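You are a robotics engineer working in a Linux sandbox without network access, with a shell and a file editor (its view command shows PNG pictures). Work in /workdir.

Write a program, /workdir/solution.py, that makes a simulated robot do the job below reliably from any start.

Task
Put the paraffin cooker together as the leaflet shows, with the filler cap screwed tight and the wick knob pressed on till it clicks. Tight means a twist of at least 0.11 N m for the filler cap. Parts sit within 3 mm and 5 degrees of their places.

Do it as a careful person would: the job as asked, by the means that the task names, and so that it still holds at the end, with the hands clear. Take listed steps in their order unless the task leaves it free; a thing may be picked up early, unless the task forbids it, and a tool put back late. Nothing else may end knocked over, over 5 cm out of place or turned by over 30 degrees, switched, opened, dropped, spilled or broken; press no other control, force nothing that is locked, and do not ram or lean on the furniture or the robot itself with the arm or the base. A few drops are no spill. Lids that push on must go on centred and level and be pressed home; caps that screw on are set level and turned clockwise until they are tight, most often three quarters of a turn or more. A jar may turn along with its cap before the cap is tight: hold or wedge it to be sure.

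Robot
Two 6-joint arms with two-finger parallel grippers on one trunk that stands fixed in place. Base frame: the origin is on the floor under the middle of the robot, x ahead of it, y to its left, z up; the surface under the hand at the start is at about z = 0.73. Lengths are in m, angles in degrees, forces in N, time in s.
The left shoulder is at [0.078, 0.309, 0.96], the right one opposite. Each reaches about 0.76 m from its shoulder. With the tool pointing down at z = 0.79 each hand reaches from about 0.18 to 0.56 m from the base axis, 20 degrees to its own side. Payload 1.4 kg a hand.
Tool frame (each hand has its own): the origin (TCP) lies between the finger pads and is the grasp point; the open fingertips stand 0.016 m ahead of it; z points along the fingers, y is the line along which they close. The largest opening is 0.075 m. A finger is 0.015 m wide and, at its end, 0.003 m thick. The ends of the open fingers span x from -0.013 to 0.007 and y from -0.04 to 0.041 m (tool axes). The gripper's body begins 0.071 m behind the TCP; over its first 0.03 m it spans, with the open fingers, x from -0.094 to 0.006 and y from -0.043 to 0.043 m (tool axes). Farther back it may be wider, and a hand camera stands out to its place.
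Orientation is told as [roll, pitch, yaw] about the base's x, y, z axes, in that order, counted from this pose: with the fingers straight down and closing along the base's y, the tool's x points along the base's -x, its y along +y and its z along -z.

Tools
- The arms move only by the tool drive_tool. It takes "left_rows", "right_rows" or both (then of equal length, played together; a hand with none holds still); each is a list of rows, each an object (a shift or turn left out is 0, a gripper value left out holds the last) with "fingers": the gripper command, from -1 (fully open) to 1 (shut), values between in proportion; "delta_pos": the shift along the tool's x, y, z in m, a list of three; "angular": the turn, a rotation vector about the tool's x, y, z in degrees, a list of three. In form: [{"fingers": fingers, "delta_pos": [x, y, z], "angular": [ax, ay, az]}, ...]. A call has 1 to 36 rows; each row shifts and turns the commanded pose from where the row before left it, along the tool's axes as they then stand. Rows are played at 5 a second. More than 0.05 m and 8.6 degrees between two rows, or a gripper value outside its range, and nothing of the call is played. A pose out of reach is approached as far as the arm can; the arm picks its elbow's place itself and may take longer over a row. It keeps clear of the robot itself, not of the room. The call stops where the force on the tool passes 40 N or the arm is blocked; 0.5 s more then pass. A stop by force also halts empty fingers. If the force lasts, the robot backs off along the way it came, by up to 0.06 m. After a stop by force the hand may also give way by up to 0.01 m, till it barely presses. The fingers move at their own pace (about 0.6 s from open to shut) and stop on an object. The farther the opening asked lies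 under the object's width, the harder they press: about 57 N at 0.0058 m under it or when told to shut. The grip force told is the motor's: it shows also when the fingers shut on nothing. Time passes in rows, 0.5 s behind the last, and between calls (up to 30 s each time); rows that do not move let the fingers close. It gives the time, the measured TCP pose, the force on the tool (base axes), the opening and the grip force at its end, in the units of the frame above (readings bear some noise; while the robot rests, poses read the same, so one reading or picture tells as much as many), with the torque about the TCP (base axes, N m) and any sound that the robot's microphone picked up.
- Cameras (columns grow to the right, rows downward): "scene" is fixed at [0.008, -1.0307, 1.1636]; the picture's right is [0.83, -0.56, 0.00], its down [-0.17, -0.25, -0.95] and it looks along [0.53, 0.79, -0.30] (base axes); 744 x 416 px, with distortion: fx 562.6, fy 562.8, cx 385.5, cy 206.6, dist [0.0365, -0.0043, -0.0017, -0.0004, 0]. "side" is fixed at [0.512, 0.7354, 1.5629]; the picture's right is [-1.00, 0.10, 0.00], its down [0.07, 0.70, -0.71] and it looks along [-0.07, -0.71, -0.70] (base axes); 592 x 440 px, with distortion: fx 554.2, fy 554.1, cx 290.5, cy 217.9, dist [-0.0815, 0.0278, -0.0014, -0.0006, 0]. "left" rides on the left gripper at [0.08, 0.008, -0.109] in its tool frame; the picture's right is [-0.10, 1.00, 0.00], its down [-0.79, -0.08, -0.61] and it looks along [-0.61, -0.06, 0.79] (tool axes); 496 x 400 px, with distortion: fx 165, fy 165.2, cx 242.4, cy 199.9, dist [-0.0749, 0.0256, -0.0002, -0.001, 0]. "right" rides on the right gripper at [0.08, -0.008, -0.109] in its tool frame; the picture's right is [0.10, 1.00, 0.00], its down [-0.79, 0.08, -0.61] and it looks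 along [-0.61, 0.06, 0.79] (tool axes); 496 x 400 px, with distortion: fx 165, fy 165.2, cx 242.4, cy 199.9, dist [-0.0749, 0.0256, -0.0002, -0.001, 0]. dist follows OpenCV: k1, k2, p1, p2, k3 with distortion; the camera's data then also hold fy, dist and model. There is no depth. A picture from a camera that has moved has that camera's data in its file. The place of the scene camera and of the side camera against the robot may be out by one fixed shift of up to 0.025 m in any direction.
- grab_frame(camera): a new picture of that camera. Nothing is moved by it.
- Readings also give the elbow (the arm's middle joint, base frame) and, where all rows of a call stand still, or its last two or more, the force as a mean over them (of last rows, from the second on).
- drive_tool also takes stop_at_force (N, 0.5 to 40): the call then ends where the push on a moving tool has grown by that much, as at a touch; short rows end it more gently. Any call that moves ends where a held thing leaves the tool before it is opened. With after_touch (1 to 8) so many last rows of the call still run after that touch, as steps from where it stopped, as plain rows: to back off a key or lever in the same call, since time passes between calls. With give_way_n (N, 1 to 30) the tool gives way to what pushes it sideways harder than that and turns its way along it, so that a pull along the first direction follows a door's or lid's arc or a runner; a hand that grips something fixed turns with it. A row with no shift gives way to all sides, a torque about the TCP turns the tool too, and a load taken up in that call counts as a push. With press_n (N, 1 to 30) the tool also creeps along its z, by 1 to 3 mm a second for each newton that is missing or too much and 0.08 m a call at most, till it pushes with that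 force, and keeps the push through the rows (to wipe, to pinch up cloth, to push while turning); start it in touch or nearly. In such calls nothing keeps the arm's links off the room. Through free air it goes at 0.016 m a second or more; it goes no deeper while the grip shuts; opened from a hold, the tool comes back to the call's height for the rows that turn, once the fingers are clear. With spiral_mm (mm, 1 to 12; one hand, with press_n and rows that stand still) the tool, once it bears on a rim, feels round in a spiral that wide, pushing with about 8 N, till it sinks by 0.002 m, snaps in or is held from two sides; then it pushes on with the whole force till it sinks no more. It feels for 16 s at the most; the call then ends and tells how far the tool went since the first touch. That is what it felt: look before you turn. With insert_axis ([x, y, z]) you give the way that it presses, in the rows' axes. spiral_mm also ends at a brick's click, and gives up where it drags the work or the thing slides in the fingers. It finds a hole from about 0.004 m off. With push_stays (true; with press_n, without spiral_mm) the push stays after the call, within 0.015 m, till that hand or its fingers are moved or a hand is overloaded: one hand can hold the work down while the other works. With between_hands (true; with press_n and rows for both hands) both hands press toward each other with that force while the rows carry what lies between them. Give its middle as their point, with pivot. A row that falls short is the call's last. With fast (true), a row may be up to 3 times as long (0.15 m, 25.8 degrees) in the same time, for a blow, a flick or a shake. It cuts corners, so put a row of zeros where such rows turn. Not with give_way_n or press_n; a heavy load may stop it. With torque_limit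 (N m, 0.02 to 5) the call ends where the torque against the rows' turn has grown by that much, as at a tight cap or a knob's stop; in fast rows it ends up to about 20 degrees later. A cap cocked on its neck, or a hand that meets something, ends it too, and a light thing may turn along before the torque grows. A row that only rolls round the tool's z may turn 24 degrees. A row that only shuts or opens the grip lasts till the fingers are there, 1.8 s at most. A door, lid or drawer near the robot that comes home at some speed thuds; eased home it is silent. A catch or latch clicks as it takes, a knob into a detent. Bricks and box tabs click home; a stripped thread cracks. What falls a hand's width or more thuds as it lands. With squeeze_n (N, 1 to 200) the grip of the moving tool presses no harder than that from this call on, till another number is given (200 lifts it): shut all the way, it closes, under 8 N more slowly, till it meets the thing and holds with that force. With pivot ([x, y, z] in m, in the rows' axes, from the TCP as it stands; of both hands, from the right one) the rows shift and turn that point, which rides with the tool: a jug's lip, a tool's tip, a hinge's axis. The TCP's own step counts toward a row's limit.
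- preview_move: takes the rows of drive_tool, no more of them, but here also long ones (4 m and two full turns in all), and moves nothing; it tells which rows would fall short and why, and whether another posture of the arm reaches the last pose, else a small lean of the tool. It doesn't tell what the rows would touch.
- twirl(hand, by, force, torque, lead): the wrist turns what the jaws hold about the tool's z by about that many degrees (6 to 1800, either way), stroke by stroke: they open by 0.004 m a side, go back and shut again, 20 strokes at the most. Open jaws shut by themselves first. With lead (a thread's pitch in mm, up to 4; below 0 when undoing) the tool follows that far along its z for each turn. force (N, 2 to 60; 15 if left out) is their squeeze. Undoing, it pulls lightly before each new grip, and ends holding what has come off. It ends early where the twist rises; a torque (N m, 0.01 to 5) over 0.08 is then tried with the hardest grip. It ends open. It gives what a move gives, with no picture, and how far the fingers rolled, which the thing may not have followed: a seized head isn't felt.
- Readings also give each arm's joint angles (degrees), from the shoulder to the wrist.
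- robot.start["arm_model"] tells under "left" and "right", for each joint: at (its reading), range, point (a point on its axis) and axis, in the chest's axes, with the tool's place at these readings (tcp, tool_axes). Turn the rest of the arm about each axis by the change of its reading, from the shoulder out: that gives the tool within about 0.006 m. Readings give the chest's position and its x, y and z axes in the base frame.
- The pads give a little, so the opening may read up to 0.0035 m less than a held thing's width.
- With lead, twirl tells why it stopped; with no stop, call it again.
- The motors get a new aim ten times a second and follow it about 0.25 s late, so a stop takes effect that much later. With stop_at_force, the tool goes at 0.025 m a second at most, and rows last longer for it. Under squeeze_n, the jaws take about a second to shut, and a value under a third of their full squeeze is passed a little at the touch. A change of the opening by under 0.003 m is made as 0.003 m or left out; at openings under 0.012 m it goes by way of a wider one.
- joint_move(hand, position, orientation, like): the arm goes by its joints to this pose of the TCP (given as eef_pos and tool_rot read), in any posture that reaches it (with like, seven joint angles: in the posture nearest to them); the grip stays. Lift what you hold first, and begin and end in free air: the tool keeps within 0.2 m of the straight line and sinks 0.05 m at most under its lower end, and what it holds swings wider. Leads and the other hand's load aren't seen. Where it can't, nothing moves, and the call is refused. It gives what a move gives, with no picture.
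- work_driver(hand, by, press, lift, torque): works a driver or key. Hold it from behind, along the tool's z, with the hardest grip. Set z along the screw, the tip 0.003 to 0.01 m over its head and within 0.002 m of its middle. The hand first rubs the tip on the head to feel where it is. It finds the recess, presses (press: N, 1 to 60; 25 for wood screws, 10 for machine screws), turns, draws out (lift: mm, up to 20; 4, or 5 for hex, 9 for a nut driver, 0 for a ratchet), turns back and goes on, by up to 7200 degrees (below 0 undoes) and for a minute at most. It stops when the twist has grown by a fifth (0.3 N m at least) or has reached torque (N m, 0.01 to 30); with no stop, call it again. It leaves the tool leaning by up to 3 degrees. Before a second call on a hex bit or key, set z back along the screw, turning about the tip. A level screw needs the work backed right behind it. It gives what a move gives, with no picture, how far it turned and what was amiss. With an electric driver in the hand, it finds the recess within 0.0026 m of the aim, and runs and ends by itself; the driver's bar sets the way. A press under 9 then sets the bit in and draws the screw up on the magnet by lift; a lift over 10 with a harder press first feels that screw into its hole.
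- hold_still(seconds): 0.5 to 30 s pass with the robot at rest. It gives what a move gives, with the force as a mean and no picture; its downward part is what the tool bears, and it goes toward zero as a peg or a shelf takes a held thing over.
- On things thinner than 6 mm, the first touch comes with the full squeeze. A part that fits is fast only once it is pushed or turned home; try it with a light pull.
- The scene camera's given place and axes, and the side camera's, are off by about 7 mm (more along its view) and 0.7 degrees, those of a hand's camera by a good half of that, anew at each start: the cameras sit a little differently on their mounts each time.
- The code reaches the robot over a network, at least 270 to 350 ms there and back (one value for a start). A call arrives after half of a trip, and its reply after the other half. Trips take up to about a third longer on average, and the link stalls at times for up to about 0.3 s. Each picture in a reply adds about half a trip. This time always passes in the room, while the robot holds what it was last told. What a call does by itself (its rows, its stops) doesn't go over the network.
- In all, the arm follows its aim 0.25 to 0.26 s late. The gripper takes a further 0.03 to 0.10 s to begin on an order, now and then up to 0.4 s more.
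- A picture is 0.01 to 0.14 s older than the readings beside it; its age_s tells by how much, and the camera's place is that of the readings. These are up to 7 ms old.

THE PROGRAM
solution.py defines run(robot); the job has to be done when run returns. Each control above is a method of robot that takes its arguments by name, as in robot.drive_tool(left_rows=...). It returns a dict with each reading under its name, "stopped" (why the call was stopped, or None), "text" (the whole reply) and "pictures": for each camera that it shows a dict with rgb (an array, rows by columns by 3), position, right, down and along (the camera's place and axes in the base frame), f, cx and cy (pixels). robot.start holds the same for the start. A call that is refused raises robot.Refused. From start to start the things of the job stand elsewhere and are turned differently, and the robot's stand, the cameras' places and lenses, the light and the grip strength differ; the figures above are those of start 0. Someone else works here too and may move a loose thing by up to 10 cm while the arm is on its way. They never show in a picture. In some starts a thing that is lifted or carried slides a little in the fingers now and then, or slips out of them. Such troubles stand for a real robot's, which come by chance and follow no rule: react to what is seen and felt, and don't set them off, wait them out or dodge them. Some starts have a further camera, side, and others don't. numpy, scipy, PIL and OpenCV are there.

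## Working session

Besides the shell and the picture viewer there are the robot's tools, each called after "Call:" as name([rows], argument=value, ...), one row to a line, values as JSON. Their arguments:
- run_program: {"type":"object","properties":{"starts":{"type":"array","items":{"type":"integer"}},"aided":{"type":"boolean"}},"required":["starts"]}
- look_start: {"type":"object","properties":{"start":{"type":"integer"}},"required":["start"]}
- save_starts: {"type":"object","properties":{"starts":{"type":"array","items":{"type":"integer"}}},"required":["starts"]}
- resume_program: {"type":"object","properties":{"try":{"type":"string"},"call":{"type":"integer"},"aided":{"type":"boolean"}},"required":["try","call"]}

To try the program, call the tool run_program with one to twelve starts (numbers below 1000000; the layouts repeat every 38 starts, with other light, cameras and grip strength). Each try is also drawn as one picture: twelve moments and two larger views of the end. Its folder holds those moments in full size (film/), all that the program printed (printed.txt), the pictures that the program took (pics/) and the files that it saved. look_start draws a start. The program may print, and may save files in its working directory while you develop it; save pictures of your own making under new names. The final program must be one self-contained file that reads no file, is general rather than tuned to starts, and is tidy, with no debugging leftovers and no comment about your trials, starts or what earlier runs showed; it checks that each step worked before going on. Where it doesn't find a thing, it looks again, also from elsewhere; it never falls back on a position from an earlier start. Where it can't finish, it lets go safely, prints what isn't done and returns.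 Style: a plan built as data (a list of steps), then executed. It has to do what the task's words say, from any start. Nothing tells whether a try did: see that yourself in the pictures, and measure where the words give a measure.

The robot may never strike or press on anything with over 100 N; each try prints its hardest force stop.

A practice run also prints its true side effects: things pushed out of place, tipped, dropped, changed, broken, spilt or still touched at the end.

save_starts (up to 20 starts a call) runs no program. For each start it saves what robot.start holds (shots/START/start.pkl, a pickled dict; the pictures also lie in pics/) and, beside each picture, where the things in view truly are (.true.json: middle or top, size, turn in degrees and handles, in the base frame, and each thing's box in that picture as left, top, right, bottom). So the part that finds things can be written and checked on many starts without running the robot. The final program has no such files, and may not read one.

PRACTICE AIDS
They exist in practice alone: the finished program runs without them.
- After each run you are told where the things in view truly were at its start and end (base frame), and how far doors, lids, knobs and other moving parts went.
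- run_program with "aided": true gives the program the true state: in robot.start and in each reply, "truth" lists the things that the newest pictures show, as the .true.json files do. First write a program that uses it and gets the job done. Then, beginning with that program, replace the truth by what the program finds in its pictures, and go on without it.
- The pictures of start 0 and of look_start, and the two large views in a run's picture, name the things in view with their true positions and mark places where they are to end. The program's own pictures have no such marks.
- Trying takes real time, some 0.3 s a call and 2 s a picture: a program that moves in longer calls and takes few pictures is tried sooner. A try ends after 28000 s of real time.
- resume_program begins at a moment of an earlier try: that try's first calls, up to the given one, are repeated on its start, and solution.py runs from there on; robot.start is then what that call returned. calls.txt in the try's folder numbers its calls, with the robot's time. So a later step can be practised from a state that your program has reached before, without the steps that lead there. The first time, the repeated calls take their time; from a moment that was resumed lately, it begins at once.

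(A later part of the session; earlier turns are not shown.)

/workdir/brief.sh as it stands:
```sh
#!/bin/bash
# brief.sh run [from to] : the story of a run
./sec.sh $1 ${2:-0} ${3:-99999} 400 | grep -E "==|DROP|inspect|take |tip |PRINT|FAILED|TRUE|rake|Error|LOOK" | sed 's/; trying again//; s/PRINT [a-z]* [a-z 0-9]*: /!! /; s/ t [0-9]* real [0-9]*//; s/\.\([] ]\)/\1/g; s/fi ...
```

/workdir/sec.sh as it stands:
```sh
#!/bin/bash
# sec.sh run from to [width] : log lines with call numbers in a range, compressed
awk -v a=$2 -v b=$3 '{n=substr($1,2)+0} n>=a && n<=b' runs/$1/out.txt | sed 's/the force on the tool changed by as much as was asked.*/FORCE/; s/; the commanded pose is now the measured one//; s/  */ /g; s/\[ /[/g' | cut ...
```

Call:
run_program(starts=[1000,1001,1002,1003,1004,1005,1006,1007,1008,1009,1010,1011])

```text
start 1000: the program ran to its end; ended at 1121 s after 597 calls; force stops 0; side effects: none; picture: runs/023_start1000/film.png
truly, at the start (base frame, m): cooker tank middle [0.386, -0.146, 0.773], turned -87.0 degrees; wick carrier middle [0.226, 0.103, 0.749], turned 142.0 degrees; inner flame tube middle [0.284, 0.026, 0.772], turned 59.0 degrees; outer flame tube middle [0.255, -0.515, 0.772], turned -154.0 degrees; burner jacket middle [0.381, -0.566, 0.777], turned -137.0 degrees; flame spreader middle [0.295, -0.331, 0.744], turned -151.0 degrees; filler strainer middle [0.238, -0.213, 0.746], turned -130.0 degrees; cooker leg middle [0.36, 0.235, 0.798], turned -90.0 degrees; cooker leg middle [0.405, 0.235, 0.798], turned -90.0 degrees; cooker leg middle [0.45, 0.235, 0.798], turned -90.0 degrees; cooker leg middle [0.495, 0.235, 0.798], turned -90.0 degrees; cooker top middle [0.439, 0.084, 0.744], turned -89.0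 degrees; pot stand middle [0.454, -0.37, 0.745], turned -95.0 degrees; filler cap middle [0.215, 0.178, 0.741], turned 152.0 degrees; wick knob middle [0.58, 0.229, 0.739], turned -77.0 degrees; candle pack middle [0.422, 0.348, 0.748], turned 0.0 degrees
truly, at the end (base frame, m): cooker tank middle [0.391, -0.145, 0.773], turned -91.0 degrees; inner flame tube middle [0.391, -0.145, 0.844], turned 28.0 degrees; outer flame tube middle [0.391, -0.145, 0.838], turned -50.0 degrees; burner jacket middle [0.39, -0.145, 0.843], turned -63.0 degrees; flame spreader middle [0.391, -0.145, 0.89], turned -93.0 degrees; filler strainer middle [0.392, -0.068, 0.802], turned 170.0 degrees; cooker leg middle [0.446, -0.203, 0.842], turned -106.0 degrees; cooker leg middle [0.333, -0.201, 0.842], turned -136.0 degrees; cooker leg middle [0.449, -0.09, 0.842], turned -136.0 degrees; cooker leg middle [0.335, -0.088, 0.842], turned -122.0 degrees; cooker top middle [0.391, -0.146, 0.907], turned -91.0 degrees; pot stand middle [0.394, -0.146, 0.923], turned -92.0 degrees; filler cap middle [0.392, -0.068, 0.81], turned 46.0 degrees; wick knob middle [0.314, -0.144, 0.81], turned -97.0 degrees; blue mailer right wall top middle [0.307, 0.466, 0.731], turned to 0.0 degrees (shut 90.0, open 0.0); blue mailer right inner wall middle [0.307, 0.435, 0.731], turned to 0.0 degrees (shut 90.0, open 0.0)
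truly, parts that move: blue mailer right inner wall turns from 90 (shut) to 0 (open) degrees: 0 at the start, 0 to 0 on the way, 0 at the end; blue mailer right wall top turns from 90 (shut) to 0 (open) degrees: 0 at the start, 0 to 0 on the way, 0 at the end
put in wick knob: the wick knob is not where it was; trying again

start 1001: the program ran to its end; ended at 1660 s after 882 calls; force stops 0; side effects: ps tank on the floor; ps wick on the floor; ps inner on the floor; ps outer on the floor; ps strainer on the floor; ps leg0 on the floor; picture: runs/023_start1001/film.png
truly, at the start (base frame, m): cooker tank middle [0.512, -0.139, 0.773], turned -87.0 degrees; wick carrier middle [0.355, -0.154, 0.749], turned -93.0 degrees; inner flame tube middle [0.381, -0.298, 0.772], turned 86.0 degrees; outer flame tube middle [0.387, -0.395, 0.772], turned -84.0 degrees; burner jacket middle [0.483, -0.534, 0.777], turned -88.0 degrees; flame spreader middle [0.373, -0.514, 0.744], turned 177.0 degrees; filler strainer middle [0.381, -0.062, 0.746], turned 1.0 degrees; cooker leg middle [0.51, 0.235, 0.798], turned -90.0 degrees; cooker leg middle [0.555, 0.235, 0.798], turned -90.0 degrees; cooker leg middle [0.6, 0.235, 0.798], turned -90.0 degrees; cooker leg middle [0.645, 0.235, 0.798], turned -90.0 degrees; cooker top middle [0.587, 0.083, 0.744], turned -90.0 degrees; pot stand middle [0.592, -0.367, 0.745], turned -90.0 degrees; filler cap middle [0.374, 0.243, 0.741], turned -4.0 degrees; wick knob middle [0.371, 0.141, 0.739], turned -174.0 degrees; blue mailer right front ear middle [0.374, 0.503, 0.731], turned to -0.0 degrees (shut 90.0, open 0.0)
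truly, at the end (base frame, m): cooker tank middle [0.147, 0.546, 0.046], turned -64.0 degrees; wick carrier middle [0.098, 0.868, 0.025], turned 112.0 degrees; inner flame tube middle [0.341, 0.6, 0.019], turned -105.0 degrees; outer flame tube middle [0.07, 0.855, 0.03], turned -68.0 degrees; burner jacket middle [0.427, 0.56, 0.78], turned -63.0 degrees; flame spreader middle [0.347, 0.519, 0.744], turned 32.0 degrees; filler strainer middle [0.115, 0.618, 0.022], turned -103.0 degrees; cooker leg middle [0.185, 0.504, 0.007], turned -11.0 degrees; cooker leg middle [0.51, 0.236, 0.798], turned -103.0 degrees; cooker leg middle [0.604, 0.24, 0.798], turned -79.0 degrees; cooker leg middle [0.645, 0.235, 0.798], turned -90.0 degrees; cooker top middle [0.587, 0.083, 0.744], turned -90.0 degrees; pot stand middle [0.592, -0.367, 0.745], turned -90.0 degrees; filler cap middle [0.116, 0.619, 0.014], turned -104.0 degrees; wick knob middle [0.219, 0.583, 0.018], turned 67.0 degrees; blue mailer right front ear middle [0.375, 0.503, 0.732], turned to 0.0 degrees (shut 90.0, open 0.0)
truly, parts that move: blue mailer right front ear turns from 90 (shut) to 0 (open) degrees: -0 at the start, -0 to -0 on the way, 0 at the end; blue mailer right inner wall turns from 90 (shut) to 0 (open) degrees: 0 at the start, 0 to 0 on the way, -0 at the end
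put in wick knob: the wick knob is not where it was; trying again
put in leg 2: the tank is not where it was; trying again
put in leg 2: the tank is not to be found; trying again
put in leg 2: the tank is not to be found; trying again
put in leg 2: the tank is not to be found; trying again
put in leg 2: the tank is not to be found; trying again
put in leg 2: the tank is not to be found; trying again
put in leg 2: the tank is not to be found; trying again
Stopped: the tank is not to be found. Not done: put in leg 2, put in leg 3, put in leg 4, put in cooker top, put in pot stand

start 1002: the program ran to its end; ended at 1177 s after 663 calls; force stops 0; side effects: none; picture: runs/023_start1002/film.png
truly, at the start (base frame, m): cooker tank middle [0.489, -0.073, 0.773], turned -88.0 degrees; wick carrier middle [0.371, 0.3, 0.749], turned 36.0 degrees; inner flame tube middle [0.639, -0.168, 0.772], turned 39.0 degrees; outer flame tube middle [0.403, -0.29, 0.772], turned 78.0 degrees; burner jacket middle [0.69, -0.513, 0.777], turned 117.0 degrees; flame spreader middle [0.403, -0.419, 0.744], turned 5.0 degrees; filler strainer middle [0.359, 0.11, 0.746], turned -11.0 degrees; cooker leg middle [0.51, 0.285, 0.798], turned -90.0 degrees; cooker leg middle [0.555, 0.285, 0.798], turned -90.0 degrees; cooker leg middle [0.6, 0.285, 0.798], turned -90.0 degrees; cooker leg middle [0.645, 0.285, 0.798], turned -90.0 degrees; cooker top middle [0.549, 0.16, 0.744], turned 3.0 degrees; pot stand middle [0.571, -0.316, 0.745], turned -96.0 degrees; filler cap middle [0.374, 0.232, 0.741], turned 96.0 degrees; wick knob middle [0.76, 0.154, 0.739], turned -118.0 degrees; blue mailer right front ear middle [0.374, 0.553, 0.731], turned to -0.0 degrees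 (shut 90.0, open 0.0)
truly, at the end (base frame, m): cooker tank middle [0.491, -0.07, 0.773], turned -85.0 degrees; wick carrier middle [0.492, -0.071, 0.799], turned -19.0 degrees; inner flame tube middle [0.492, -0.071, 0.844], turned 58.0 degrees; outer flame tube middle [0.492, -0.07, 0.838], turned 112.0 degrees; burner jacket middle [0.491, -0.07, 0.843], turned 147.0 degrees; flame spreader middle [0.492, -0.07, 0.89], turned 53.0 degrees; filler strainer middle [0.486, 0.006, 0.802], turned -3.0 degrees; cooker leg middle [0.552, -0.122, 0.842], turned -145.0 degrees; cooker leg middle [0.439, -0.131, 0.842], turned -131.0 degrees; cooker leg middle [0.543, -0.009, 0.842], turned -130.0 degrees; cooker leg middle [0.43, -0.019, 0.842], turned -131.0 degrees; cooker top middle [0.492, -0.071, 0.907], turned 5.0 degrees; pot stand middle [0.494, -0.07, 0.923], turned -85.0 degrees; filler cap middle [0.485, 0.006, 0.81], turned 115.0 degrees; wick knob middle [0.415, -0.077, 0.81], turned -133.0 degrees; blue mailer right front ear middle [0.374, 0.553, 0.731], turned to -0.0 degrees (shut 90.0, open 0.0)
truly, parts that move: blue mailer right front ear turns from 90 (shut) to 0 (open) degrees: -0 at the start, -0 to -0 on the way, -0 at the end; blue mailer right inner wall turns from 90 (shut) to 0 (open) degrees: 0 at the start, 0 to 0 on the way, 0 at the end
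put in pot stand: the pot stand is off centre; trying again

start 1003: the program ran to its end; ended at 1283 s after 706 calls; force stops 0; side effects: none; picture: runs/023_start1003/film.png
truly, at the start (base frame, m): cooker tank middle [0.522, -0.145, 0.773], turned -90.0 degrees; wick carrier middle [0.362, -0.002, 0.749], turned -114.0 degrees; inner flame tube middle [0.35, -0.468, 0.772], turned 23.0 degrees; outer flame tube middle [0.368, -0.215, 0.772], turned -29.0 degrees; burner jacket middle [0.5, -0.529, 0.777], turned -97.0 degrees; flame spreader middle [0.369, -0.317, 0.744], turned -63.0 degrees; filler strainer middle [0.396, 0.307, 0.746], turned 89.0 degrees; cooker leg middle [0.51, 0.235, 0.798], turned -90.0 degrees; cooker leg middle [0.555, 0.235, 0.798], turned -90.0 degrees; cooker leg middle [0.6, 0.235, 0.798], turned -90.0 degrees; cooker leg middle [0.645, 0.235, 0.798], turned -90.0 degrees; cooker top middle [0.551, 0.084, 0.744], turned -174.0 degrees; pot stand middle [0.595, -0.353, 0.745], turned -89.0 degrees; filler cap middle [0.666, -0.115, 0.741], turned 71.0 degrees; wick knob middle [0.373, 0.195, 0.739], turned -105.0 degrees; blue mailer right front ear middle [0.374, 0.503, 0.731], turned to -0.0 degrees (shut 90.0, open 0.0)
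truly, at the end (base frame, m): cooker tank middle [0.526, -0.147, 0.773], turned -89.0 degrees; wick carrier middle [0.526, -0.147, 0.799], turned -142.0 degrees; inner flame tube middle [0.526, -0.146, 0.844], turned 80.0 degrees; outer flame tube middle [0.527, -0.147, 0.838], turned -20.0 degrees; burner jacket middle [0.526, -0.147, 0.843], turned -53.0 degrees; flame spreader middle [0.526, -0.146, 0.89], turned -45.0 degrees; filler strainer middle [0.524, -0.07, 0.802], turned 16.0 degrees; cooker leg middle [0.584, -0.202, 0.842], turned -89.0 degrees; cooker leg middle [0.581, -0.089, 0.842], turned -134.0 degrees; cooker leg middle [0.471, -0.204, 0.842], turned -135.0 degrees; cooker leg middle [0.468, -0.091, 0.842], turned -134.0 degrees; cooker top middle [0.526, -0.147, 0.907], turned -179.0 degrees; pot stand middle [0.528, -0.146, 0.923], turned -88.0 degrees; filler cap middle [0.524, -0.07, 0.811], turned 36.0 degrees; wick knob middle [0.449, -0.148, 0.81], turned -147.0 degrees; blue mailer right front ear middle [0.374, 0.503, 0.731], turned to -0.0 degrees (shut 90.0, open 0.0)
truly, parts that move: blue mailer right front ear turns from 90 (shut) to 0 (open) degrees: -0 at the start, -0 to -0 on the way, -0 at the end; blue mailer right inner wall turns from 90 (shut) to 0 (open) degrees: 0 at the start, 0 to 0 on the way, 0 at the end
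put in outer flame tube: the outer flame tube is not where it was; trying again
put in outer flame tube: the right hand finds no clear way; trying again

start 1004: the program ran to its end; ended at 1155 s after 647 calls; force stops 0; side effects: none; picture: runs/023_start1004/film.png
truly, at the start (base frame, m): cooker tank middle [0.542, -0.148, 0.773], turned -95.0 degrees; wick carrier middle [0.378, -0.106, 0.749], turned 14.0 degrees; inner flame tube middle [0.38, -0.189, 0.772], turned -133.0 degrees; outer flame tube middle [0.367, -0.372, 0.772], turned 47.0 degrees; burner jacket middle [0.518, -0.556, 0.777], turned 94.0 degrees; flame spreader middle [0.382, -0.483, 0.744], turned 168.0 degrees; filler strainer middle [0.473, 0.289, 0.746], turned 68.0 degrees; cooker leg middle [0.51, 0.235, 0.798], turned -90.0 degrees; cooker leg middle [0.555, 0.235, 0.798], turned -90.0 degrees; cooker leg middle [0.6, 0.235, 0.798], turned -90.0 degrees; cooker leg middle [0.645, 0.235, 0.798], turned -90.0 degrees; cooker top middle [0.542, 0.084, 0.744], turned -95.0 degrees; pot stand middle [0.53, -0.383, 0.745], turned -87.0 degrees; filler cap middle [0.376, -0.027, 0.741], turned 126.0 degrees; wick knob middle [0.434, 0.228, 0.739], turned 116.0 degrees; blue mailer right front ear middle [0.374, 0.503, 0.731], turned to -0.0 degrees (shut 90.0, open 0.0)
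truly, at the end (base frame, m): cooker tank middle [0.545, -0.151, 0.773], turned -96.0 degrees; wick carrier middle [0.546, -0.151, 0.799], turned -37.0 degrees; inner flame tube middle [0.546, -0.151, 0.844], turned -125.0 degrees; outer flame tube middle [0.544, -0.151, 0.838], turned 86.0 degrees; burner jacket middle [0.546, -0.151, 0.843], turned 153.0 degrees; flame spreader middle [0.546, -0.151, 0.89], turned -139.0 degrees; filler strainer middle [0.554, -0.075, 0.802], turned 27.0 degrees; cooker leg middle [0.595, -0.214, 0.842], turned -97.0 degrees; cooker leg middle [0.608, -0.101, 0.842], turned -129.0 degrees; cooker leg middle [0.483, -0.202, 0.842], turned -141.0 degrees; cooker leg middle [0.495, -0.089, 0.842], turned -141.0 degrees; cooker top middle [0.545, -0.151, 0.907], turned -96.0 degrees; pot stand middle [0.547, -0.151, 0.923], turned -96.0 degrees; filler cap middle [0.554, -0.075, 0.81], turned 119.0 degrees; wick knob middle [0.469, -0.143, 0.81], turned 72.0 degrees; blue mailer right front ear middle [0.374, 0.503, 0.731], turned to -0.0 degrees (shut 90.0, open 0.0)
truly, parts that move: blue mailer right front ear turns from 90 (shut) to 0 (open) degrees: -0 at the start, -0 to -0 on the way, -0 at the end; blue mailer right inner wall turns from 90 (shut) to 0 (open) degrees: 0 at the start, 0 to 0 on the way, 0 at the end
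put in burner jacket: the burner jacket slipped out of the fingers; trying again

start 1005: the program ran to its end; ended at 1281 s after 737 calls; force stops 0; side effects: none; picture: runs/023_start1005/film.png
truly, at the start (base frame, m): cooker tank middle [0.472, -0.045, 0.773], turned -90.0 degrees; wick carrier middle [0.362, 0.425, 0.749], turned 16.0 degrees; inner flame tube middle [0.357, -0.205, 0.772], turned 74.0 degrees; outer flame tube middle [0.334, -0.42, 0.772], turned 58.0 degrees; burner jacket middle [0.565, -0.471, 0.777], turned -154.0 degrees; flame spreader middle [0.342, -0.323, 0.744], turned -34.0 degrees; filler strainer middle [0.335, 0.101, 0.746], turned -142.0 degrees; cooker leg middle [0.46, 0.335, 0.798], turned -90.0 degrees; cooker leg middle [0.505, 0.335, 0.798], turned -90.0 degrees; cooker leg middle [0.55, 0.335, 0.798], turned -90.0 degrees; cooker leg middle [0.595, 0.335, 0.798], turned -90.0 degrees; cooker top middle [0.542, 0.194, 0.744], turned -91.0 degrees; pot stand middle [0.539, -0.27, 0.745], turned -85.0 degrees; filler cap middle [0.659, 0.352, 0.741], turned 95.0 degrees; wick knob middle [0.353, 0.314, 0.739], turned -25.0 degrees; blue mailer right inner wall middle [0.407, 0.535, 0.731], turned to 0.0 degrees (shut 90.0, open 0.0)
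truly, at the end (base frame, m): cooker tank middle [0.473, -0.045, 0.773], turned -89.0 degrees; wick carrier middle [0.473, -0.044, 0.799], turned -45.0 degrees; inner flame tube middle [0.473, -0.044, 0.844], turned 105.0 degrees; outer flame tube middle [0.473, -0.044, 0.838], turned 136.0 degrees; burner jacket middle [0.473, -0.044, 0.843], turned -105.0 degrees; flame spreader middle [0.473, -0.044, 0.89], turned 27.0 degrees; filler strainer middle [0.471, 0.032, 0.802], turned -140.0 degrees; cooker leg middle [0.528, 0.013, 0.842], turned -126.0 degrees; cooker leg middle [0.531, -0.1, 0.842], turned -121.0 degrees; cooker leg middle [0.418, -0.103, 0.842], turned -134.0 degrees; cooker leg middle [0.415, 0.01, 0.842], turned -134.0 degrees; cooker top middle [0.473, -0.045, 0.907], turned -88.0 degrees; pot stand middle [0.474, -0.043, 0.923], turned -88.0 degrees; filler cap middle [0.471, 0.032, 0.81], turned 47.0 degrees; wick knob middle [0.396, -0.047, 0.81], turned -24.0 degrees; blue mailer right front ear middle [0.324, 0.603, 0.731], turned to -0.0 degrees (shut 90.0, open 0.0)
truly, parts that move: blue mailer right inner wall turns from 90 (shut) to 0 (open) degrees: 0 at the start, 0 to 0 on the way, 0 at the end; blue mailer right front ear turns from 90 (shut) to 0 (open) degrees: -0 at the start, -0 to -0 on the way, -0 at the end
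put in filler cap: the leg met something on the way down to the filler cap; trying again
put in wick carrier: the wick carrier slipped out of the fingers; trying again
put in inner flame tube: the inner flame tube does not go into its place; trying again

start 1006: the program ran to its end; ended at 1169 s after 715 calls; force stops 0; side effects: none; picture: runs/023_start1006/film.png
truly, at the start (base frame, m): cooker tank middle [0.41, -0.206, 0.773], turned -90.0 degrees; wick carrier middle [0.27, 0.212, 0.749], turned 148.0 degrees; inner flame tube middle [0.268, -0.297, 0.772], turned 0.0 degrees; outer flame tube middle [0.299, -0.45, 0.772], turned 160.0 degrees; burner jacket middle [0.418, -0.62, 0.777], turned -116.0 degrees; flame spreader middle [0.29, -0.586, 0.744], turned -18.0 degrees; filler strainer middle [0.566, 0.241, 0.746], turned 178.0 degrees; cooker leg middle [0.41, 0.185, 0.798], turned -90.0 degrees; cooker leg middle [0.455, 0.185, 0.798], turned -90.0 degrees; cooker leg middle [0.5, 0.185, 0.798], turned -90.0 degrees; cooker leg middle [0.545, 0.185, 0.798], turned -90.0 degrees; cooker top middle [0.555, 0.032, 0.744], turned -93.0 degrees; pot stand middle [0.462, -0.423, 0.745], turned -89.0 degrees; filler cap middle [0.622, 0.23, 0.741], turned -125.0 degrees; wick knob middle [0.274, 0.035, 0.739], turned 90.0 degrees; blue mailer right inner wall middle [0.357, 0.385, 0.731], turned to 0.0 degrees (shut 90.0, open 0.0)
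truly, at the end (base frame, m): cooker tank middle [0.413, -0.207, 0.773], turned -95.0 degrees; wick carrier middle [0.412, -0.206, 0.799], turned 84.0 degrees; inner flame tube middle [0.412, -0.206, 0.844], turned -35.0 degrees; outer flame tube middle [0.413, -0.207, 0.838], turned -145.0 degrees; burner jacket middle [0.412, -0.206, 0.843], turned -61.0 degrees; flame spreader middle [0.412, -0.206, 0.89], turned 51.0 degrees; filler strainer middle [0.42, -0.129, 0.802], turned 156.0 degrees; cooker leg middle [0.464, -0.268, 0.842], turned -95.0 degrees; cooker leg middle [0.351, -0.258, 0.842], turned -95.0 degrees; cooker leg middle [0.474, -0.155, 0.842], turned -125.0 degrees; cooker leg middle [0.361, -0.145, 0.842], turned -126.0 degrees; cooker top middle [0.413, -0.206, 0.907], turned -95.0 degrees; pot stand middle [0.414, -0.207, 0.923], turned -95.0 degrees; filler cap middle [0.42, -0.13, 0.81], turned -175.0 degrees; wick knob middle [0.336, -0.2, 0.81], turned 24.0 degrees; blue mailer right front ear middle [0.274, 0.453, 0.731], turned to -0.0 degrees (shut 90.0, open 0.0)
truly, parts that move: blue mailer right inner wall turns from 90 (shut) to 0 (open) degrees: 0 at the start, 0 to 0 on the way, 0 at the end; blue mailer right front ear turns from 90 (shut) to 0 (open) degrees: -0 at the start, -0 to -0 on the way, -0 at the end
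put in inner flame tube: the inner flame tube does not go into its place; trying again

start 1007: the program ran to its end; ended at 1911 s after 964 calls; force stops 0; side effects: none; picture: runs/023_start1007/film.png
truly, at the start (base frame, m): cooker tank middle [0.484, -0.147, 0.773], turned -87.0 degrees; wick carrier middle [0.335, 0.198, 0.749], turned -54.0 degrees; inner flame tube middle [0.32, -0.515, 0.772], turned -126.0 degrees; outer flame tube middle [0.314, -0.388, 0.772], turned -142.0 degrees; burner jacket middle [0.444, -0.567, 0.777], turned -66.0 degrees; flame spreader middle [0.403, -0.407, 0.744], turned 10.0 degrees; filler strainer middle [0.324, 0.117, 0.746], turned -22.0 degrees; cooker leg middle [0.46, 0.235, 0.798], turned -90.0 degrees; cooker leg middle [0.505, 0.235, 0.798], turned -90.0 degrees; cooker leg middle [0.55, 0.235, 0.798], turned -90.0 degrees; cooker leg middle [0.595, 0.235, 0.798], turned -90.0 degrees; cooker top middle [0.529, 0.087, 0.744], turned -94.0 degrees; pot stand middle [0.553, -0.377, 0.745], turned -86.0 degrees; filler cap middle [0.367, 0.267, 0.741], turned -86.0 degrees; wick knob middle [0.315, 0.335, 0.739], turned 36.0 degrees; blue mailer right front ear middle [0.324, 0.503, 0.731], turned to -0.0 degrees (shut 90.0, open 0.0)
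truly, at the end (base frame, m): cooker tank middle [0.484, -0.148, 0.773], turned -89.0 degrees; wick carrier middle [0.484, -0.147, 0.799], turned -97.0 degrees; inner flame tube middle [0.484, -0.147, 0.844], turned -57.0 degrees; outer flame tube middle [0.485, -0.147, 0.838], turned -82.0 degrees; burner jacket middle [0.485, -0.149, 0.843], turned -21.0 degrees; flame spreader middle [0.485, -0.147, 0.89], turned 42.0 degrees; filler strainer middle [0.482, -0.07, 0.802], turned -50.0 degrees; cooker leg middle [0.542, -0.203, 0.843], turned -91.0 degrees; cooker leg middle [0.429, -0.206, 0.842], turned -133.0 degrees; cooker leg middle [0.539, -0.09, 0.842], turned -134.0 degrees; cooker leg middle [0.426, -0.092, 0.842], turned -123.0 degrees; cooker top middle [0.484, -0.148, 0.907], turned -89.0 degrees; pot stand middle [0.553, -0.377, 0.745], turned -86.0 degrees; filler cap middle [0.483, -0.071, 0.81], turned -115.0 degrees; wick knob middle [0.407, -0.149, 0.81], turned -53.0 degrees; blue mailer right front ear middle [0.324, 0.503, 0.731], turned to -0.0 degrees (shut 90.0, open 0.0)
truly, parts that move: blue mailer right front ear turns from 90 (shut) to 0 (open) degrees: -0 at the start, -0 to -0 on the way, -0 at the end; blue mailer right inner wall turns from 90 (shut) to 0 (open) degrees: 0 at the start, 0 to 0 on the way, 0 at the end
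put in inner flame tube: the inner flame tube slipped out of the fingers; trying again
put in cooker top: the cooker top slipped out of the fingers; trying again
put in cooker top: the cooker top is not to be found; trying again
put in cooker top: the cooker top is not to be found; trying again
put in cooker top: the cooker top is not to be found; trying again
put in cooker top: the cooker top is not to be found; trying again
put in cooker top: the cooker top is not to be found; trying again
put in cooker top: the cooker top is not to be found; trying again
Stopped: the cooker top is not to be found. Not done: put in cooker top, put in pot stand

start 1008: the program ran to its end; ended at 954 s after 545 calls; force stops 0; side effects: none; picture: runs/023_start1008/film.png
truly, at the start (base frame, m): cooker tank middle [0.466, -0.134, 0.773], turned -88.0 degrees; wick carrier middle [0.315, -0.164, 0.749], turned 101.0 degrees; inner flame tube middle [0.393, -0.546, 0.772], turned 155.0 degrees; outer flame tube middle [0.361, -0.346, 0.772], turned 48.0 degrees; burner jacket middle [0.483, -0.521, 0.777], turned -90.0 degrees; flame spreader middle [0.377, -0.441, 0.744], turned 74.0 degrees; filler strainer middle [0.627, -0.201, 0.746], turned -119.0 degrees; cooker leg middle [0.46, 0.235, 0.798], turned -90.0 degrees; cooker leg middle [0.505, 0.235, 0.798], turned -90.0 degrees; cooker leg middle [0.55, 0.235, 0.798], turned -90.0 degrees; cooker leg middle [0.595, 0.235, 0.798], turned -90.0 degrees; cooker top middle [0.522, 0.089, 0.744], turned -88.0 degrees; pot stand middle [0.531, -0.351, 0.745], turned -91.0 degrees; filler cap middle [0.357, 0.314, 0.741], turned 49.0 degrees; wick knob middle [0.318, -0.059, 0.739], turned 119.0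 degrees; blue mailer right front ear middle [0.324, 0.503, 0.731], turned to -0.0 degrees (shut 90.0, open 0.0)
truly, at the end (base frame, m): cooker tank middle [0.469, -0.131, 0.773], turned -89.0 degrees; wick carrier middle [0.469, -0.131, 0.799], turned 84.0 degrees; inner flame tube middle [0.469, -0.131, 0.844], turned 171.0 degrees; outer flame tube middle [0.469, -0.132, 0.838], turned 78.0 degrees; burner jacket middle [0.469, -0.131, 0.843], turned -30.0 degrees; flame spreader middle [0.469, -0.131, 0.89], turned 120.0 degrees; filler strainer middle [0.467, -0.054, 0.802], turned -117.0 degrees; cooker leg middle [0.527, -0.187, 0.842], turned -102.0 degrees; cooker leg middle [0.414, -0.189, 0.842], turned -133.0 degrees; cooker leg middle [0.525, -0.073, 0.842], turned -133.0 degrees; cooker leg middle [0.411, -0.076, 0.842], turned -133.0 degrees; cooker top middle [0.47, -0.131, 0.907], turned -89.0 degrees; pot stand middle [0.471, -0.131, 0.923], turned -88.0 degrees; filler cap middle [0.468, -0.054, 0.811], turned -7.0 degrees; wick knob middle [0.392, -0.133, 0.81], turned 75.0 degrees; blue mailer right front ear middle [0.324, 0.503, 0.731], turned to -0.0 degrees (shut 90.0, open 0.0)
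truly, parts that move: blue mailer right front ear turns from 90 (shut) to 0 (open) degrees: -0 at the start, -0 to -0 on the way, -0 at the end; blue mailer right inner wall turns from 90 (shut) to 0 (open) degrees: 0 at the start, 0 to 0 on the way, 0 at the end

start 1009: the program ran to its end; ended at 1011 s after 560 calls; force stops 0; side effects: none; picture: runs/023_start1009/film.png
truly, at the start (base frame, m): cooker tank middle [0.543, -0.107, 0.773], turned -90.0 degrees; wick carrier middle [0.381, -0.242, 0.749], turned -13.0 degrees; inner flame tube middle [0.403, -0.416, 0.772], turned 53.0 degrees; outer flame tube middle [0.376, -0.102, 0.772], turned 103.0 degrees; burner jacket middle [0.567, -0.51, 0.777], turned 60.0 degrees; flame spreader middle [0.395, -0.327, 0.744], turned -23.0 degrees; filler strainer middle [0.339, 0.369, 0.746], turned -141.0 degrees; cooker leg middle [0.51, 0.285, 0.798], turned -90.0 degrees; cooker leg middle [0.555, 0.285, 0.798], turned -90.0 degrees; cooker leg middle [0.6, 0.285, 0.798], turned -90.0 degrees; cooker leg middle [0.645, 0.285, 0.798], turned -90.0 degrees; cooker top middle [0.555, 0.112, 0.744], turned -92.0 degrees; pot stand middle [0.543, -0.325, 0.745], turned -95.0 degrees; filler cap middle [0.4, 0.118, 0.741], turned 27.0 degrees; wick knob middle [0.357, 0.046, 0.739], turned -101.0 degrees; blue mailer right front ear middle [0.374, 0.553, 0.731], turned to -0.0 degrees (shut 90.0, open 0.0)
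truly, at the end (base frame, m): cooker tank middle [0.544, -0.109, 0.773], turned -90.0 degrees; wick carrier middle [0.545, -0.108, 0.799], turned 2.0 degrees; inner flame tube middle [0.545, -0.109, 0.844], turned 84.0 degrees; outer flame tube middle [0.544, -0.108, 0.838], turned 88.0 degrees; burner jacket middle [0.545, -0.108, 0.843], turned 104.0 degrees; flame spreader middle [0.546, -0.108, 0.89], turned 7.0 degrees; filler strainer middle [0.545, -0.032, 0.802], turned 143.0 degrees; cooker leg middle [0.601, -0.165, 0.842], turned -103.0 degrees; cooker leg middle [0.601, -0.052, 0.842], turned -135.0 degrees; cooker leg middle [0.488, -0.165, 0.842], turned -137.0 degrees; cooker leg middle [0.488, -0.052, 0.842], turned -135.0 degrees; cooker top middle [0.545, -0.109, 0.907], turned -90.0 degrees; pot stand middle [0.546, -0.108, 0.923], turned -90.0 degrees; filler cap middle [0.545, -0.032, 0.81], turned 27.0 degrees; wick knob middle [0.467, -0.108, 0.81], turned -145.0 degrees; blue mailer right front ear middle [0.374, 0.553, 0.731], turned to -0.0 degrees (shut 90.0, open 0.0)
truly, parts that move: blue mailer right front ear turns from 90 (shut) to 0 (open) degrees: -0 at the start, -0 to -0 on the way, -0 at the end; blue mailer right inner wall turns from 90 (shut) to 0 (open) degrees: 0 at the start, 0 to 0 on the way, 0 at the end

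start 1010: the program ran to its end; ended at 1858 s after 923 calls; force stops 0; side effects: none; picture: runs/023_start1010/film.png
truly, at the start (base frame, m): cooker tank middle [0.467, 0.009, 0.773], turned -88.0 degrees; wick carrier middle [0.413, -0.139, 0.749], turned -90.0 degrees; inner flame tube middle [0.321, 0.083, 0.772], turned -137.0 degrees; outer flame tube middle [0.352, -0.249, 0.772], turned -109.0 degrees; burner jacket middle [0.397, -0.412, 0.777], turned 60.0 degrees; flame spreader middle [0.623, -0.366, 0.744], turned -63.0 degrees; filler strainer middle [0.623, 0.059, 0.746], turned -60.0 degrees; cooker leg middle [0.46, 0.385, 0.798], turned -90.0 degrees; cooker leg middle [0.505, 0.385, 0.798], turned -90.0 degrees; cooker leg middle [0.55, 0.385, 0.798], turned -90.0 degrees; cooker leg middle [0.595, 0.385, 0.798], turned -90.0 degrees; cooker top middle [0.535, 0.234, 0.744], turned -86.0 degrees; pot stand middle [0.547, -0.212, 0.745], turned -90.0 degrees; filler cap middle [0.783, 0.276, 0.741], turned 29.0 degrees; wick knob middle [0.352, 0.223, 0.739], turned 173.0 degrees; blue mailer right inner wall middle [0.407, 0.585, 0.731], turned to 0.0 degrees (shut 90.0, open 0.0)
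truly, at the end (base frame, m): cooker tank middle [0.468, 0.009, 0.773], turned -85.0 degrees; wick carrier middle [0.468, 0.008, 0.799], turned -86.0 degrees; inner flame tube middle [0.468, 0.009, 0.844], turned -130.0 degrees; outer flame tube middle [0.467, 0.01, 0.838], turned -119.0 degrees; burner jacket middle [0.468, 0.009, 0.843], turned 126.0 degrees; flame spreader middle [0.468, 0.009, 0.89], turned -27.0 degrees; filler strainer middle [0.461, 0.086, 0.802], turned -51.0 degrees; cooker leg middle [0.528, -0.043, 0.842], turned -116.0 degrees; cooker leg middle [0.519, 0.07, 0.842], turned -131.0 degrees; cooker leg middle [0.406, 0.061, 0.842], turned -155.0 degrees; cooker leg middle [0.416, -0.052, 0.842], turned -144.0 degrees; cooker top middle [0.468, 0.009, 0.907], turned -85.0 degrees; pot stand middle [0.469, 0.01, 0.923], turned -85.0 degrees; filler cap middle [0.461, 0.086, 0.81], turned -42.0 degrees; wick knob middle [0.391, 0.003, 0.81], turned 88.0 degrees; blue mailer right inner wall middle [0.407, 0.585, 0.731], turned to 0.0 degrees (shut 90.0, open 0.0)
truly, parts that move: blue mailer right inner wall turns from 90 (shut) to 0 (open) degrees: 0 at the start, 0 to 0 on the way, 0 at the end
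put in wick knob: the wick knob slipped out of the fingers; trying again
put in wick knob: the wick knob slipped out of the fingers; trying again
put in leg 3: the leg 3 slipped out of the fingers; trying again
put in leg 3: the fingers missed the leg 3; trying again
put in leg 3: the fingers missed the leg 3; trying again
put in leg 4: the leg 4 is not where it was; trying again
put in leg 4: the fingers missed the leg 4; trying again
put in leg 4: the fingers missed the leg 4; trying again

start 1011: the program ran to its end; ended at 1032 s after 592 calls; force stops 0; side effects: none; picture: runs/023_start1011/film.png
truly, at the start (base frame, m): cooker tank middle [0.537, -0.084, 0.773], turned 178.0 degrees; wick carrier middle [0.386, -0.04, 0.749], turned 170.0 degrees; inner flame tube middle [0.392, -0.145, 0.772], turned -2.0 degrees; outer flame tube middle [0.348, -0.298, 0.772], turned 93.0 degrees; burner jacket middle [0.51, -0.523, 0.777], turned 133.0 degrees; flame spreader middle [0.375, -0.461, 0.744], turned -123.0 degrees; filler strainer middle [0.32, -0.13, 0.746], turned -27.0 degrees; cooker leg middle [0.46, 0.285, 0.798], turned -90.0 degrees; cooker leg middle [0.505, 0.285, 0.798], turned -90.0 degrees; cooker leg middle [0.55, 0.285, 0.798], turned -90.0 degrees; cooker leg middle [0.595, 0.285, 0.798], turned -90.0 degrees; cooker top middle [0.526, 0.145, 0.744], turned -89.0 degrees; pot stand middle [0.537, -0.327, 0.745], turned -92.0 degrees; filler cap middle [0.318, 0.281, 0.741], turned -101.0 degrees; wick knob middle [0.383, 0.098, 0.739], turned 63.0 degrees; blue mailer right inner wall middle [0.407, 0.485, 0.731], turned to 0.0 degrees (shut 90.0, open 0.0)
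truly, at the end (base frame, m): cooker tank middle [0.538, -0.082, 0.773], turned 175.0 degrees; wick carrier middle [0.538, -0.082, 0.799], turned 164.0 degrees; inner flame tube middle [0.538, -0.082, 0.844], turned -8.0 degrees; outer flame tube middle [0.539, -0.081, 0.838], turned 148.0 degrees; burner jacket middle [0.539, -0.082, 0.843], turned 174.0 degrees; flame spreader middle [0.539, -0.082, 0.89], turned -69.0 degrees; filler strainer middle [0.614, -0.089, 0.802], turned -59.0 degrees; cooker leg middle [0.589, -0.143, 0.842], turned -110.0 degrees; cooker leg middle [0.599, -0.031, 0.842], turned -140.0 degrees; cooker leg middle [0.477, -0.133, 0.842], turned -140.0 degrees; cooker leg middle [0.487, -0.021, 0.842], turned -140.0 degrees; cooker top middle [0.538, -0.082, 0.907], turned -95.0 degrees; pot stand middle [0.54, -0.082, 0.923], turned -95.0 degrees; filler cap middle [0.615, -0.089, 0.81], turned -151.0 degrees; wick knob middle [0.545, -0.005, 0.81], turned 73.0 degrees; blue mailer right inner wall middle [0.407, 0.485, 0.731], turned to 0.0 degrees (shut 90.0, open 0.0)
truly, parts that move: blue mailer right inner wall turns from 90 (shut) to 0 (open) degrees: 0 at the start, 0 to 0 on the way, 0 at the end; blue mailer right front ear turns from 90 (shut) to 0 (open) degrees: -0 at the start, -0 to -0 on the way, -0 at the end
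```

```bash
cd /workdir; ./brief.sh 023_start1001 | head -60; grep -n "leg 1" runs/023_start1001/out.txt | head
```

```text
[30] == put in strainer
[30] take strainer right lean 28 yaw 45 cost 2.6
[61] == put in knob
[61] take knob right lean 35 yaw 60 cost 2.6
[64] !! the knob is not where it was
[64] LOOK FOR knob
[77] inspect knob True 0.61/0 0.41/90 0.39/90 [338 86 9] t0 h0 None
[77] take knob right lean 28 yaw 60 cost 2.5
[107] == click knob
[119] == put in cap
[119] take cap left lean 35 yaw 0 cost 3.2
[148] == screw cap
[222] == put in carrier
[222] take carrier right lean 28 yaw 30 cost 5.3
[254] == put in inner tube
[254] take inner tube right lean 28 yaw 0 cost 1.7
[283] == put in outer tube
[283] take outer tube right lean 28 yaw 345 cost 2.0
[312] == put in jacket
[312] take jacket right lean 35 yaw 345 cost 3.2
[342] == put in spreader
[342] take spreader right lean 28 yaw 330 cost 3.2
[370] == put in leg 1
[370] take leg 1 right lean 70 yaw 45 cost 4.7
[403] == put in leg 2
[403] take leg 2 left lean 54 yaw 0 cost 3.6
[436] !! the tank is not where it was
[436] LOOK FOR tank
[472] !! the tank is not to be found
[507] LOOK FOR tank
[571] !! the tank is not to be found
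[571] LOOK FOR tank
[633] !! the tank is not to be found
[633] LOOK FOR tank
[695] !! the tank is not to be found
[695] LOOK FOR tank
[757] !! the tank is not to be found
[757] LOOK FOR tank
[819] !! the tank is not to be found
[819] LOOK FOR tank
[881] PRINT Stopped: the tank is not to be found Not done: put in leg 2, put in leg 3, put in leg 4, put in cooker top, put in pot stan
124:[370] == put in leg 1 t 682 real 1232
125:[370]  take leg 1 right lean 70 yaw 45 cost 4.7
```

View /workdir/runs/023_start1001/film.png

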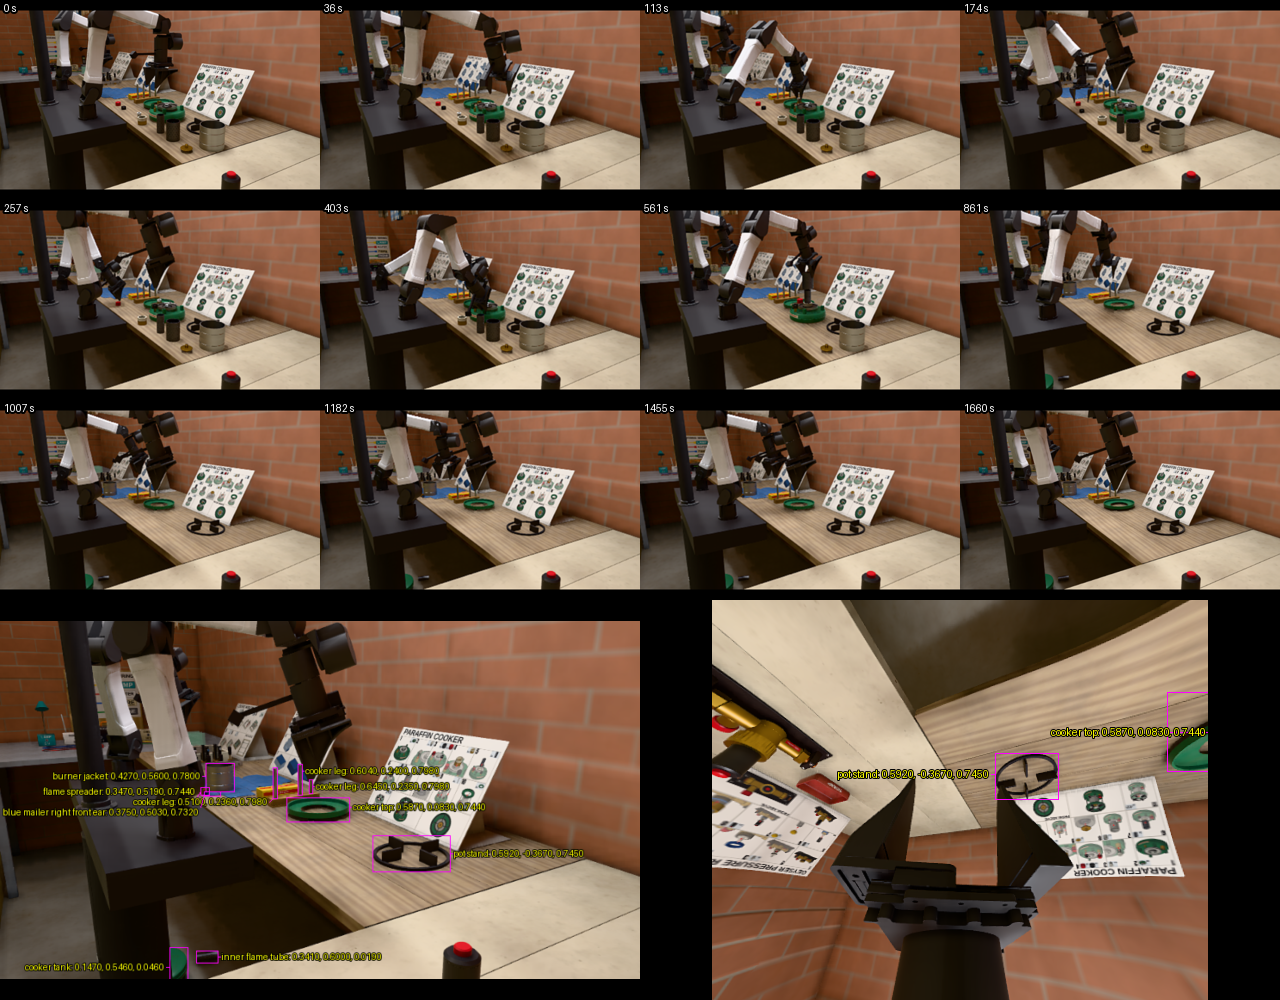

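```bash
cd /workdir; ./sec.sh 023_start1001 370 440 200; cat show.py | head -30
```

```text
[370] seen [0.66, 0.11]
[370] look 370 right tank:165/0.66/0.5 tank~:164/0.66/0.5 sprea:81/0.11/0.4 sprea:79/0.66/3.0
[370] == put in leg 1 t 682 real 1232
[370] take leg 1 right lean 70 yaw 45 cost 4.7
[373] look 373 right leg1:56/0.69/2.1 leg1~:56/0.68/0.8 top:18/0.73/1.2
[376] look 376 right leg1:55/0.74/0.6 leg1~:55/0.73/0.4 top:50/0.48/1.0
[380] taken [101.7 0.1 42.8] lag [-0.7 -1. 0.7] F [0.8 0.6 -1. ] Mz -0.02 open 10.7 
[380] set_down tank [56.5 -56.5 0. ]
[382] look 382 right tank:41/0.59/2.4 tank~:41/0.59/0.9 leg1:62/0.67/3.0 leg1~:62/0.68/0.8
[385] look 385 right tank:70/0.61/0.7 tank~:68/0.62/0.4
[399] let_go [60.4 -52.9 48.5] tilt [-0.3 -0.5] yaw 0 lag [-0.3 0.6 3.9] F [-2.3 -0.6 4.7] Mz -0.03 open 10.7
[403] seen [0.69, 0.54]
[403] look 403 right tank:21/0.73/1.1 tank~:18/0.49/1.9 leg1:66/0.54/0.4 leg1:52/0.69/0.5
[403] == put in leg 2 t 736 real 1300
[403] take leg 2 left lean 54 yaw 0 cost 3.6
[407] look 407 left leg2:56/0.67/1.3 leg2~:56/0.66/0.8 top:155/0.68/1.5
[410] look 410 left leg2:56/0.70/0.8 leg2~:56/0.70/0.8 top:172/0.61/1.1
[414] taken [87.8 0.1 70.7] lag [0.1 -0.4 0.6] F [-1.4 -0.2 0. ] Mz 0.00 open 10.7 
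[414] set_down tank [-56.5 -56.5 0. ]
[416] look 416 left tank:104/0.65/1.0 tank~:105/0.65/0.6 leg2:61/0.64/1.0 leg2~:59/0.66/0.6
[419] look 419 left tank:104/0.62/1.3 tank~:104/0.62/0.6
[433] rim [-50.7 -64. 51.1] tilt [-0.8 0.6] yaw -45 lag [2.2 -2. 6.3] F [-1.7 2.2 3.6] Mz 0.02 open 10.7
[436] PRINT put in leg 2: the tank is not where it was; trying again
[436] LOOK FOR tank
[436] look 436 left tank:106/0.11/1.8 tank~:98/0.22/3.2 leg2:61/0.50/0.3 leg2~:62/0.50/2.1
"""show.py run thing width n1 n2 ... : zoomed overlays of logged shots ('-' as thing: whole picture)"""
import sys,pickle,glob
exec(''.join(open(f'/workdir/src/{f}.py').read() for f in 'geom shape view hand parts arm track motion'.split()))
np.set_printoptions(precision=1,suppress=True,linewidth=200)
_d=open('/workdir/dev.py').read();exec(_d[_d.index('def virtual'):_d.index('def truth')])
KN={'tank':TANK,'leg rack':RACK,'filler strainer':STRAINER,'wick knob':KNOB,'filler cap':CAP,'wick carrier':CARRIER,'inner flame tube':INNER_TUBE,'outer flame tube':OUTER_TUBE,'burner jacket':JACKET,'flame spreader':SPREADER,'cooker top':TOP,'pot stand':POT_STAND,**{f'leg {i}':LEG for i in range(1,5)}}
def load(run):
    S={e['n']:e for e in pickle.load(open(f'/workdir/runs/{run}/shots.pkl','rb'))}
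    for e in S.values():
        if 'png' in e: e['rgb']=cv2.imdecode(e['png'],1)
    return S
def picture(e):
    T=e['told'];return Picture(dict(rgb=e['rgb'],f=e['focal'][0],fy=e['focal'][1],cx=e['centre'][0],cy=e['centre'][1],dist=e['dist'],position=T[:3,3],right=T[:3,0],down=T[:3,1],along=T[:3,2]))
def pts(e,sp=.004):
    out=[]
    for n,W in e['things'].items():
        if n not in KN: continue
        E=edge_points(KN[n].solids,(inverse(W)@e['cam'])[:3,3],sp);P=apply(W,E[:,:3]);k=np.ones(len(P),bool)
        for m,V in e['things'].items():
            if m!=n and m in KN and len(P): k&=~hidden(KN[m].solids,apply(inverse(V),apply(W,E[:,:3]+4e-4*E[:,6:9])),(inverse(V)@e['cam'])[:3,3])
        out.append((P[k&(apply(inverse(e['cam']),P)[:,2]>.02)],(0,255,255)))
    return out
def zoom(e,name,W,N=420,dots=True):
    p=picture(e)
    if name=='-':
        im=cv2.resize(e['rgb'][...,::-1],None,fx=1.5,fy=1.5,interpolation=cv2.INTER_CUBIC)
        for P,c in pts(e,.008) if dots else ():
            for a in (p.project(apply(inverse(e['cam']),P))+.5)*1.5-.5:
                if np.abs(a).max()<1e4: cv2.circle(im,tuple((a*16).astype(int).tolist()),10,c,-1,cv2.LINE_AA,4)
        im=im[::-1,::-1].copy()
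```

```bash
cd /workdir; export OMP_NUM_THREADS=1; ./sec.sh 023_start1001 436 475 200; sed -n 410,450p runs/023_start1001/calls.txt | cut -c1-150; python3 show.py 2 023_start1001:-:0:419,436
```

```text
[436] PRINT put in leg 2: the tank is not where it was; trying again
[436] LOOK FOR tank
[436] look 436 left tank:106/0.11/1.8 tank~:98/0.22/3.2 leg2:61/0.50/0.3 leg2~:62/0.50/2.1
[453] SAYS heard: thud, thud, thud, thud
[472] PRINT put in leg 2: the tank is not to be found; trying again
[472] set_down leg rack [-67.5 0. 0. ]
[475] look 475 left legra:86/0.41/2.0 legra~:86/0.42/0.7 leg2:60/0.61/1.9 leg2~:66/0.63/1.0 top:189/0.66/3.9
410 752.8 s grab_frame
411 754.0 s drive_tool
412 755.9 s drive_tool
413 758.9 s drive_tool
414 759.9 s drive_tool
415 767.0 s drive_tool
416 767.3 s grab_frame
417 768.8 s drive_tool
418 770.1 s drive_tool
419 770.4 s grab_frame
420 772.0 s drive_tool
421 773.1 s drive_tool
422 774.1 s drive_tool
423 775.1 s drive_tool
424 776.4 s drive_tool
425 777.7 s drive_tool
426 778.9 s drive_tool
427 780.2 s drive_tool
428 781.4 s drive_tool
429 782.6 s drive_tool
430 783.9 s drive_tool
431 785.1 s drive_tool
432 786.4 s drive_tool
433 787.6 s drive_tool
434 791.2 s drive_tool
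435 793.6 s drive_tool
436 793.9 s grab_frame
437 802.5 s drive_tool
438 804.8 s drive_tool
439 806.8 s drive_tool
440 809.4 s drive_tool
441 809.7 s grab_frame
442 811.2 s drive_tool
443 814.4 s drive_tool
444 814.7 s grab_frame
445 817.9 s drive_tool
446 818.3 s grab_frame
447 823.5 s drive_tool
448 823.9 s grab_frame
449 826.2 s drive_tool
450 826.5 s grab_frame
```

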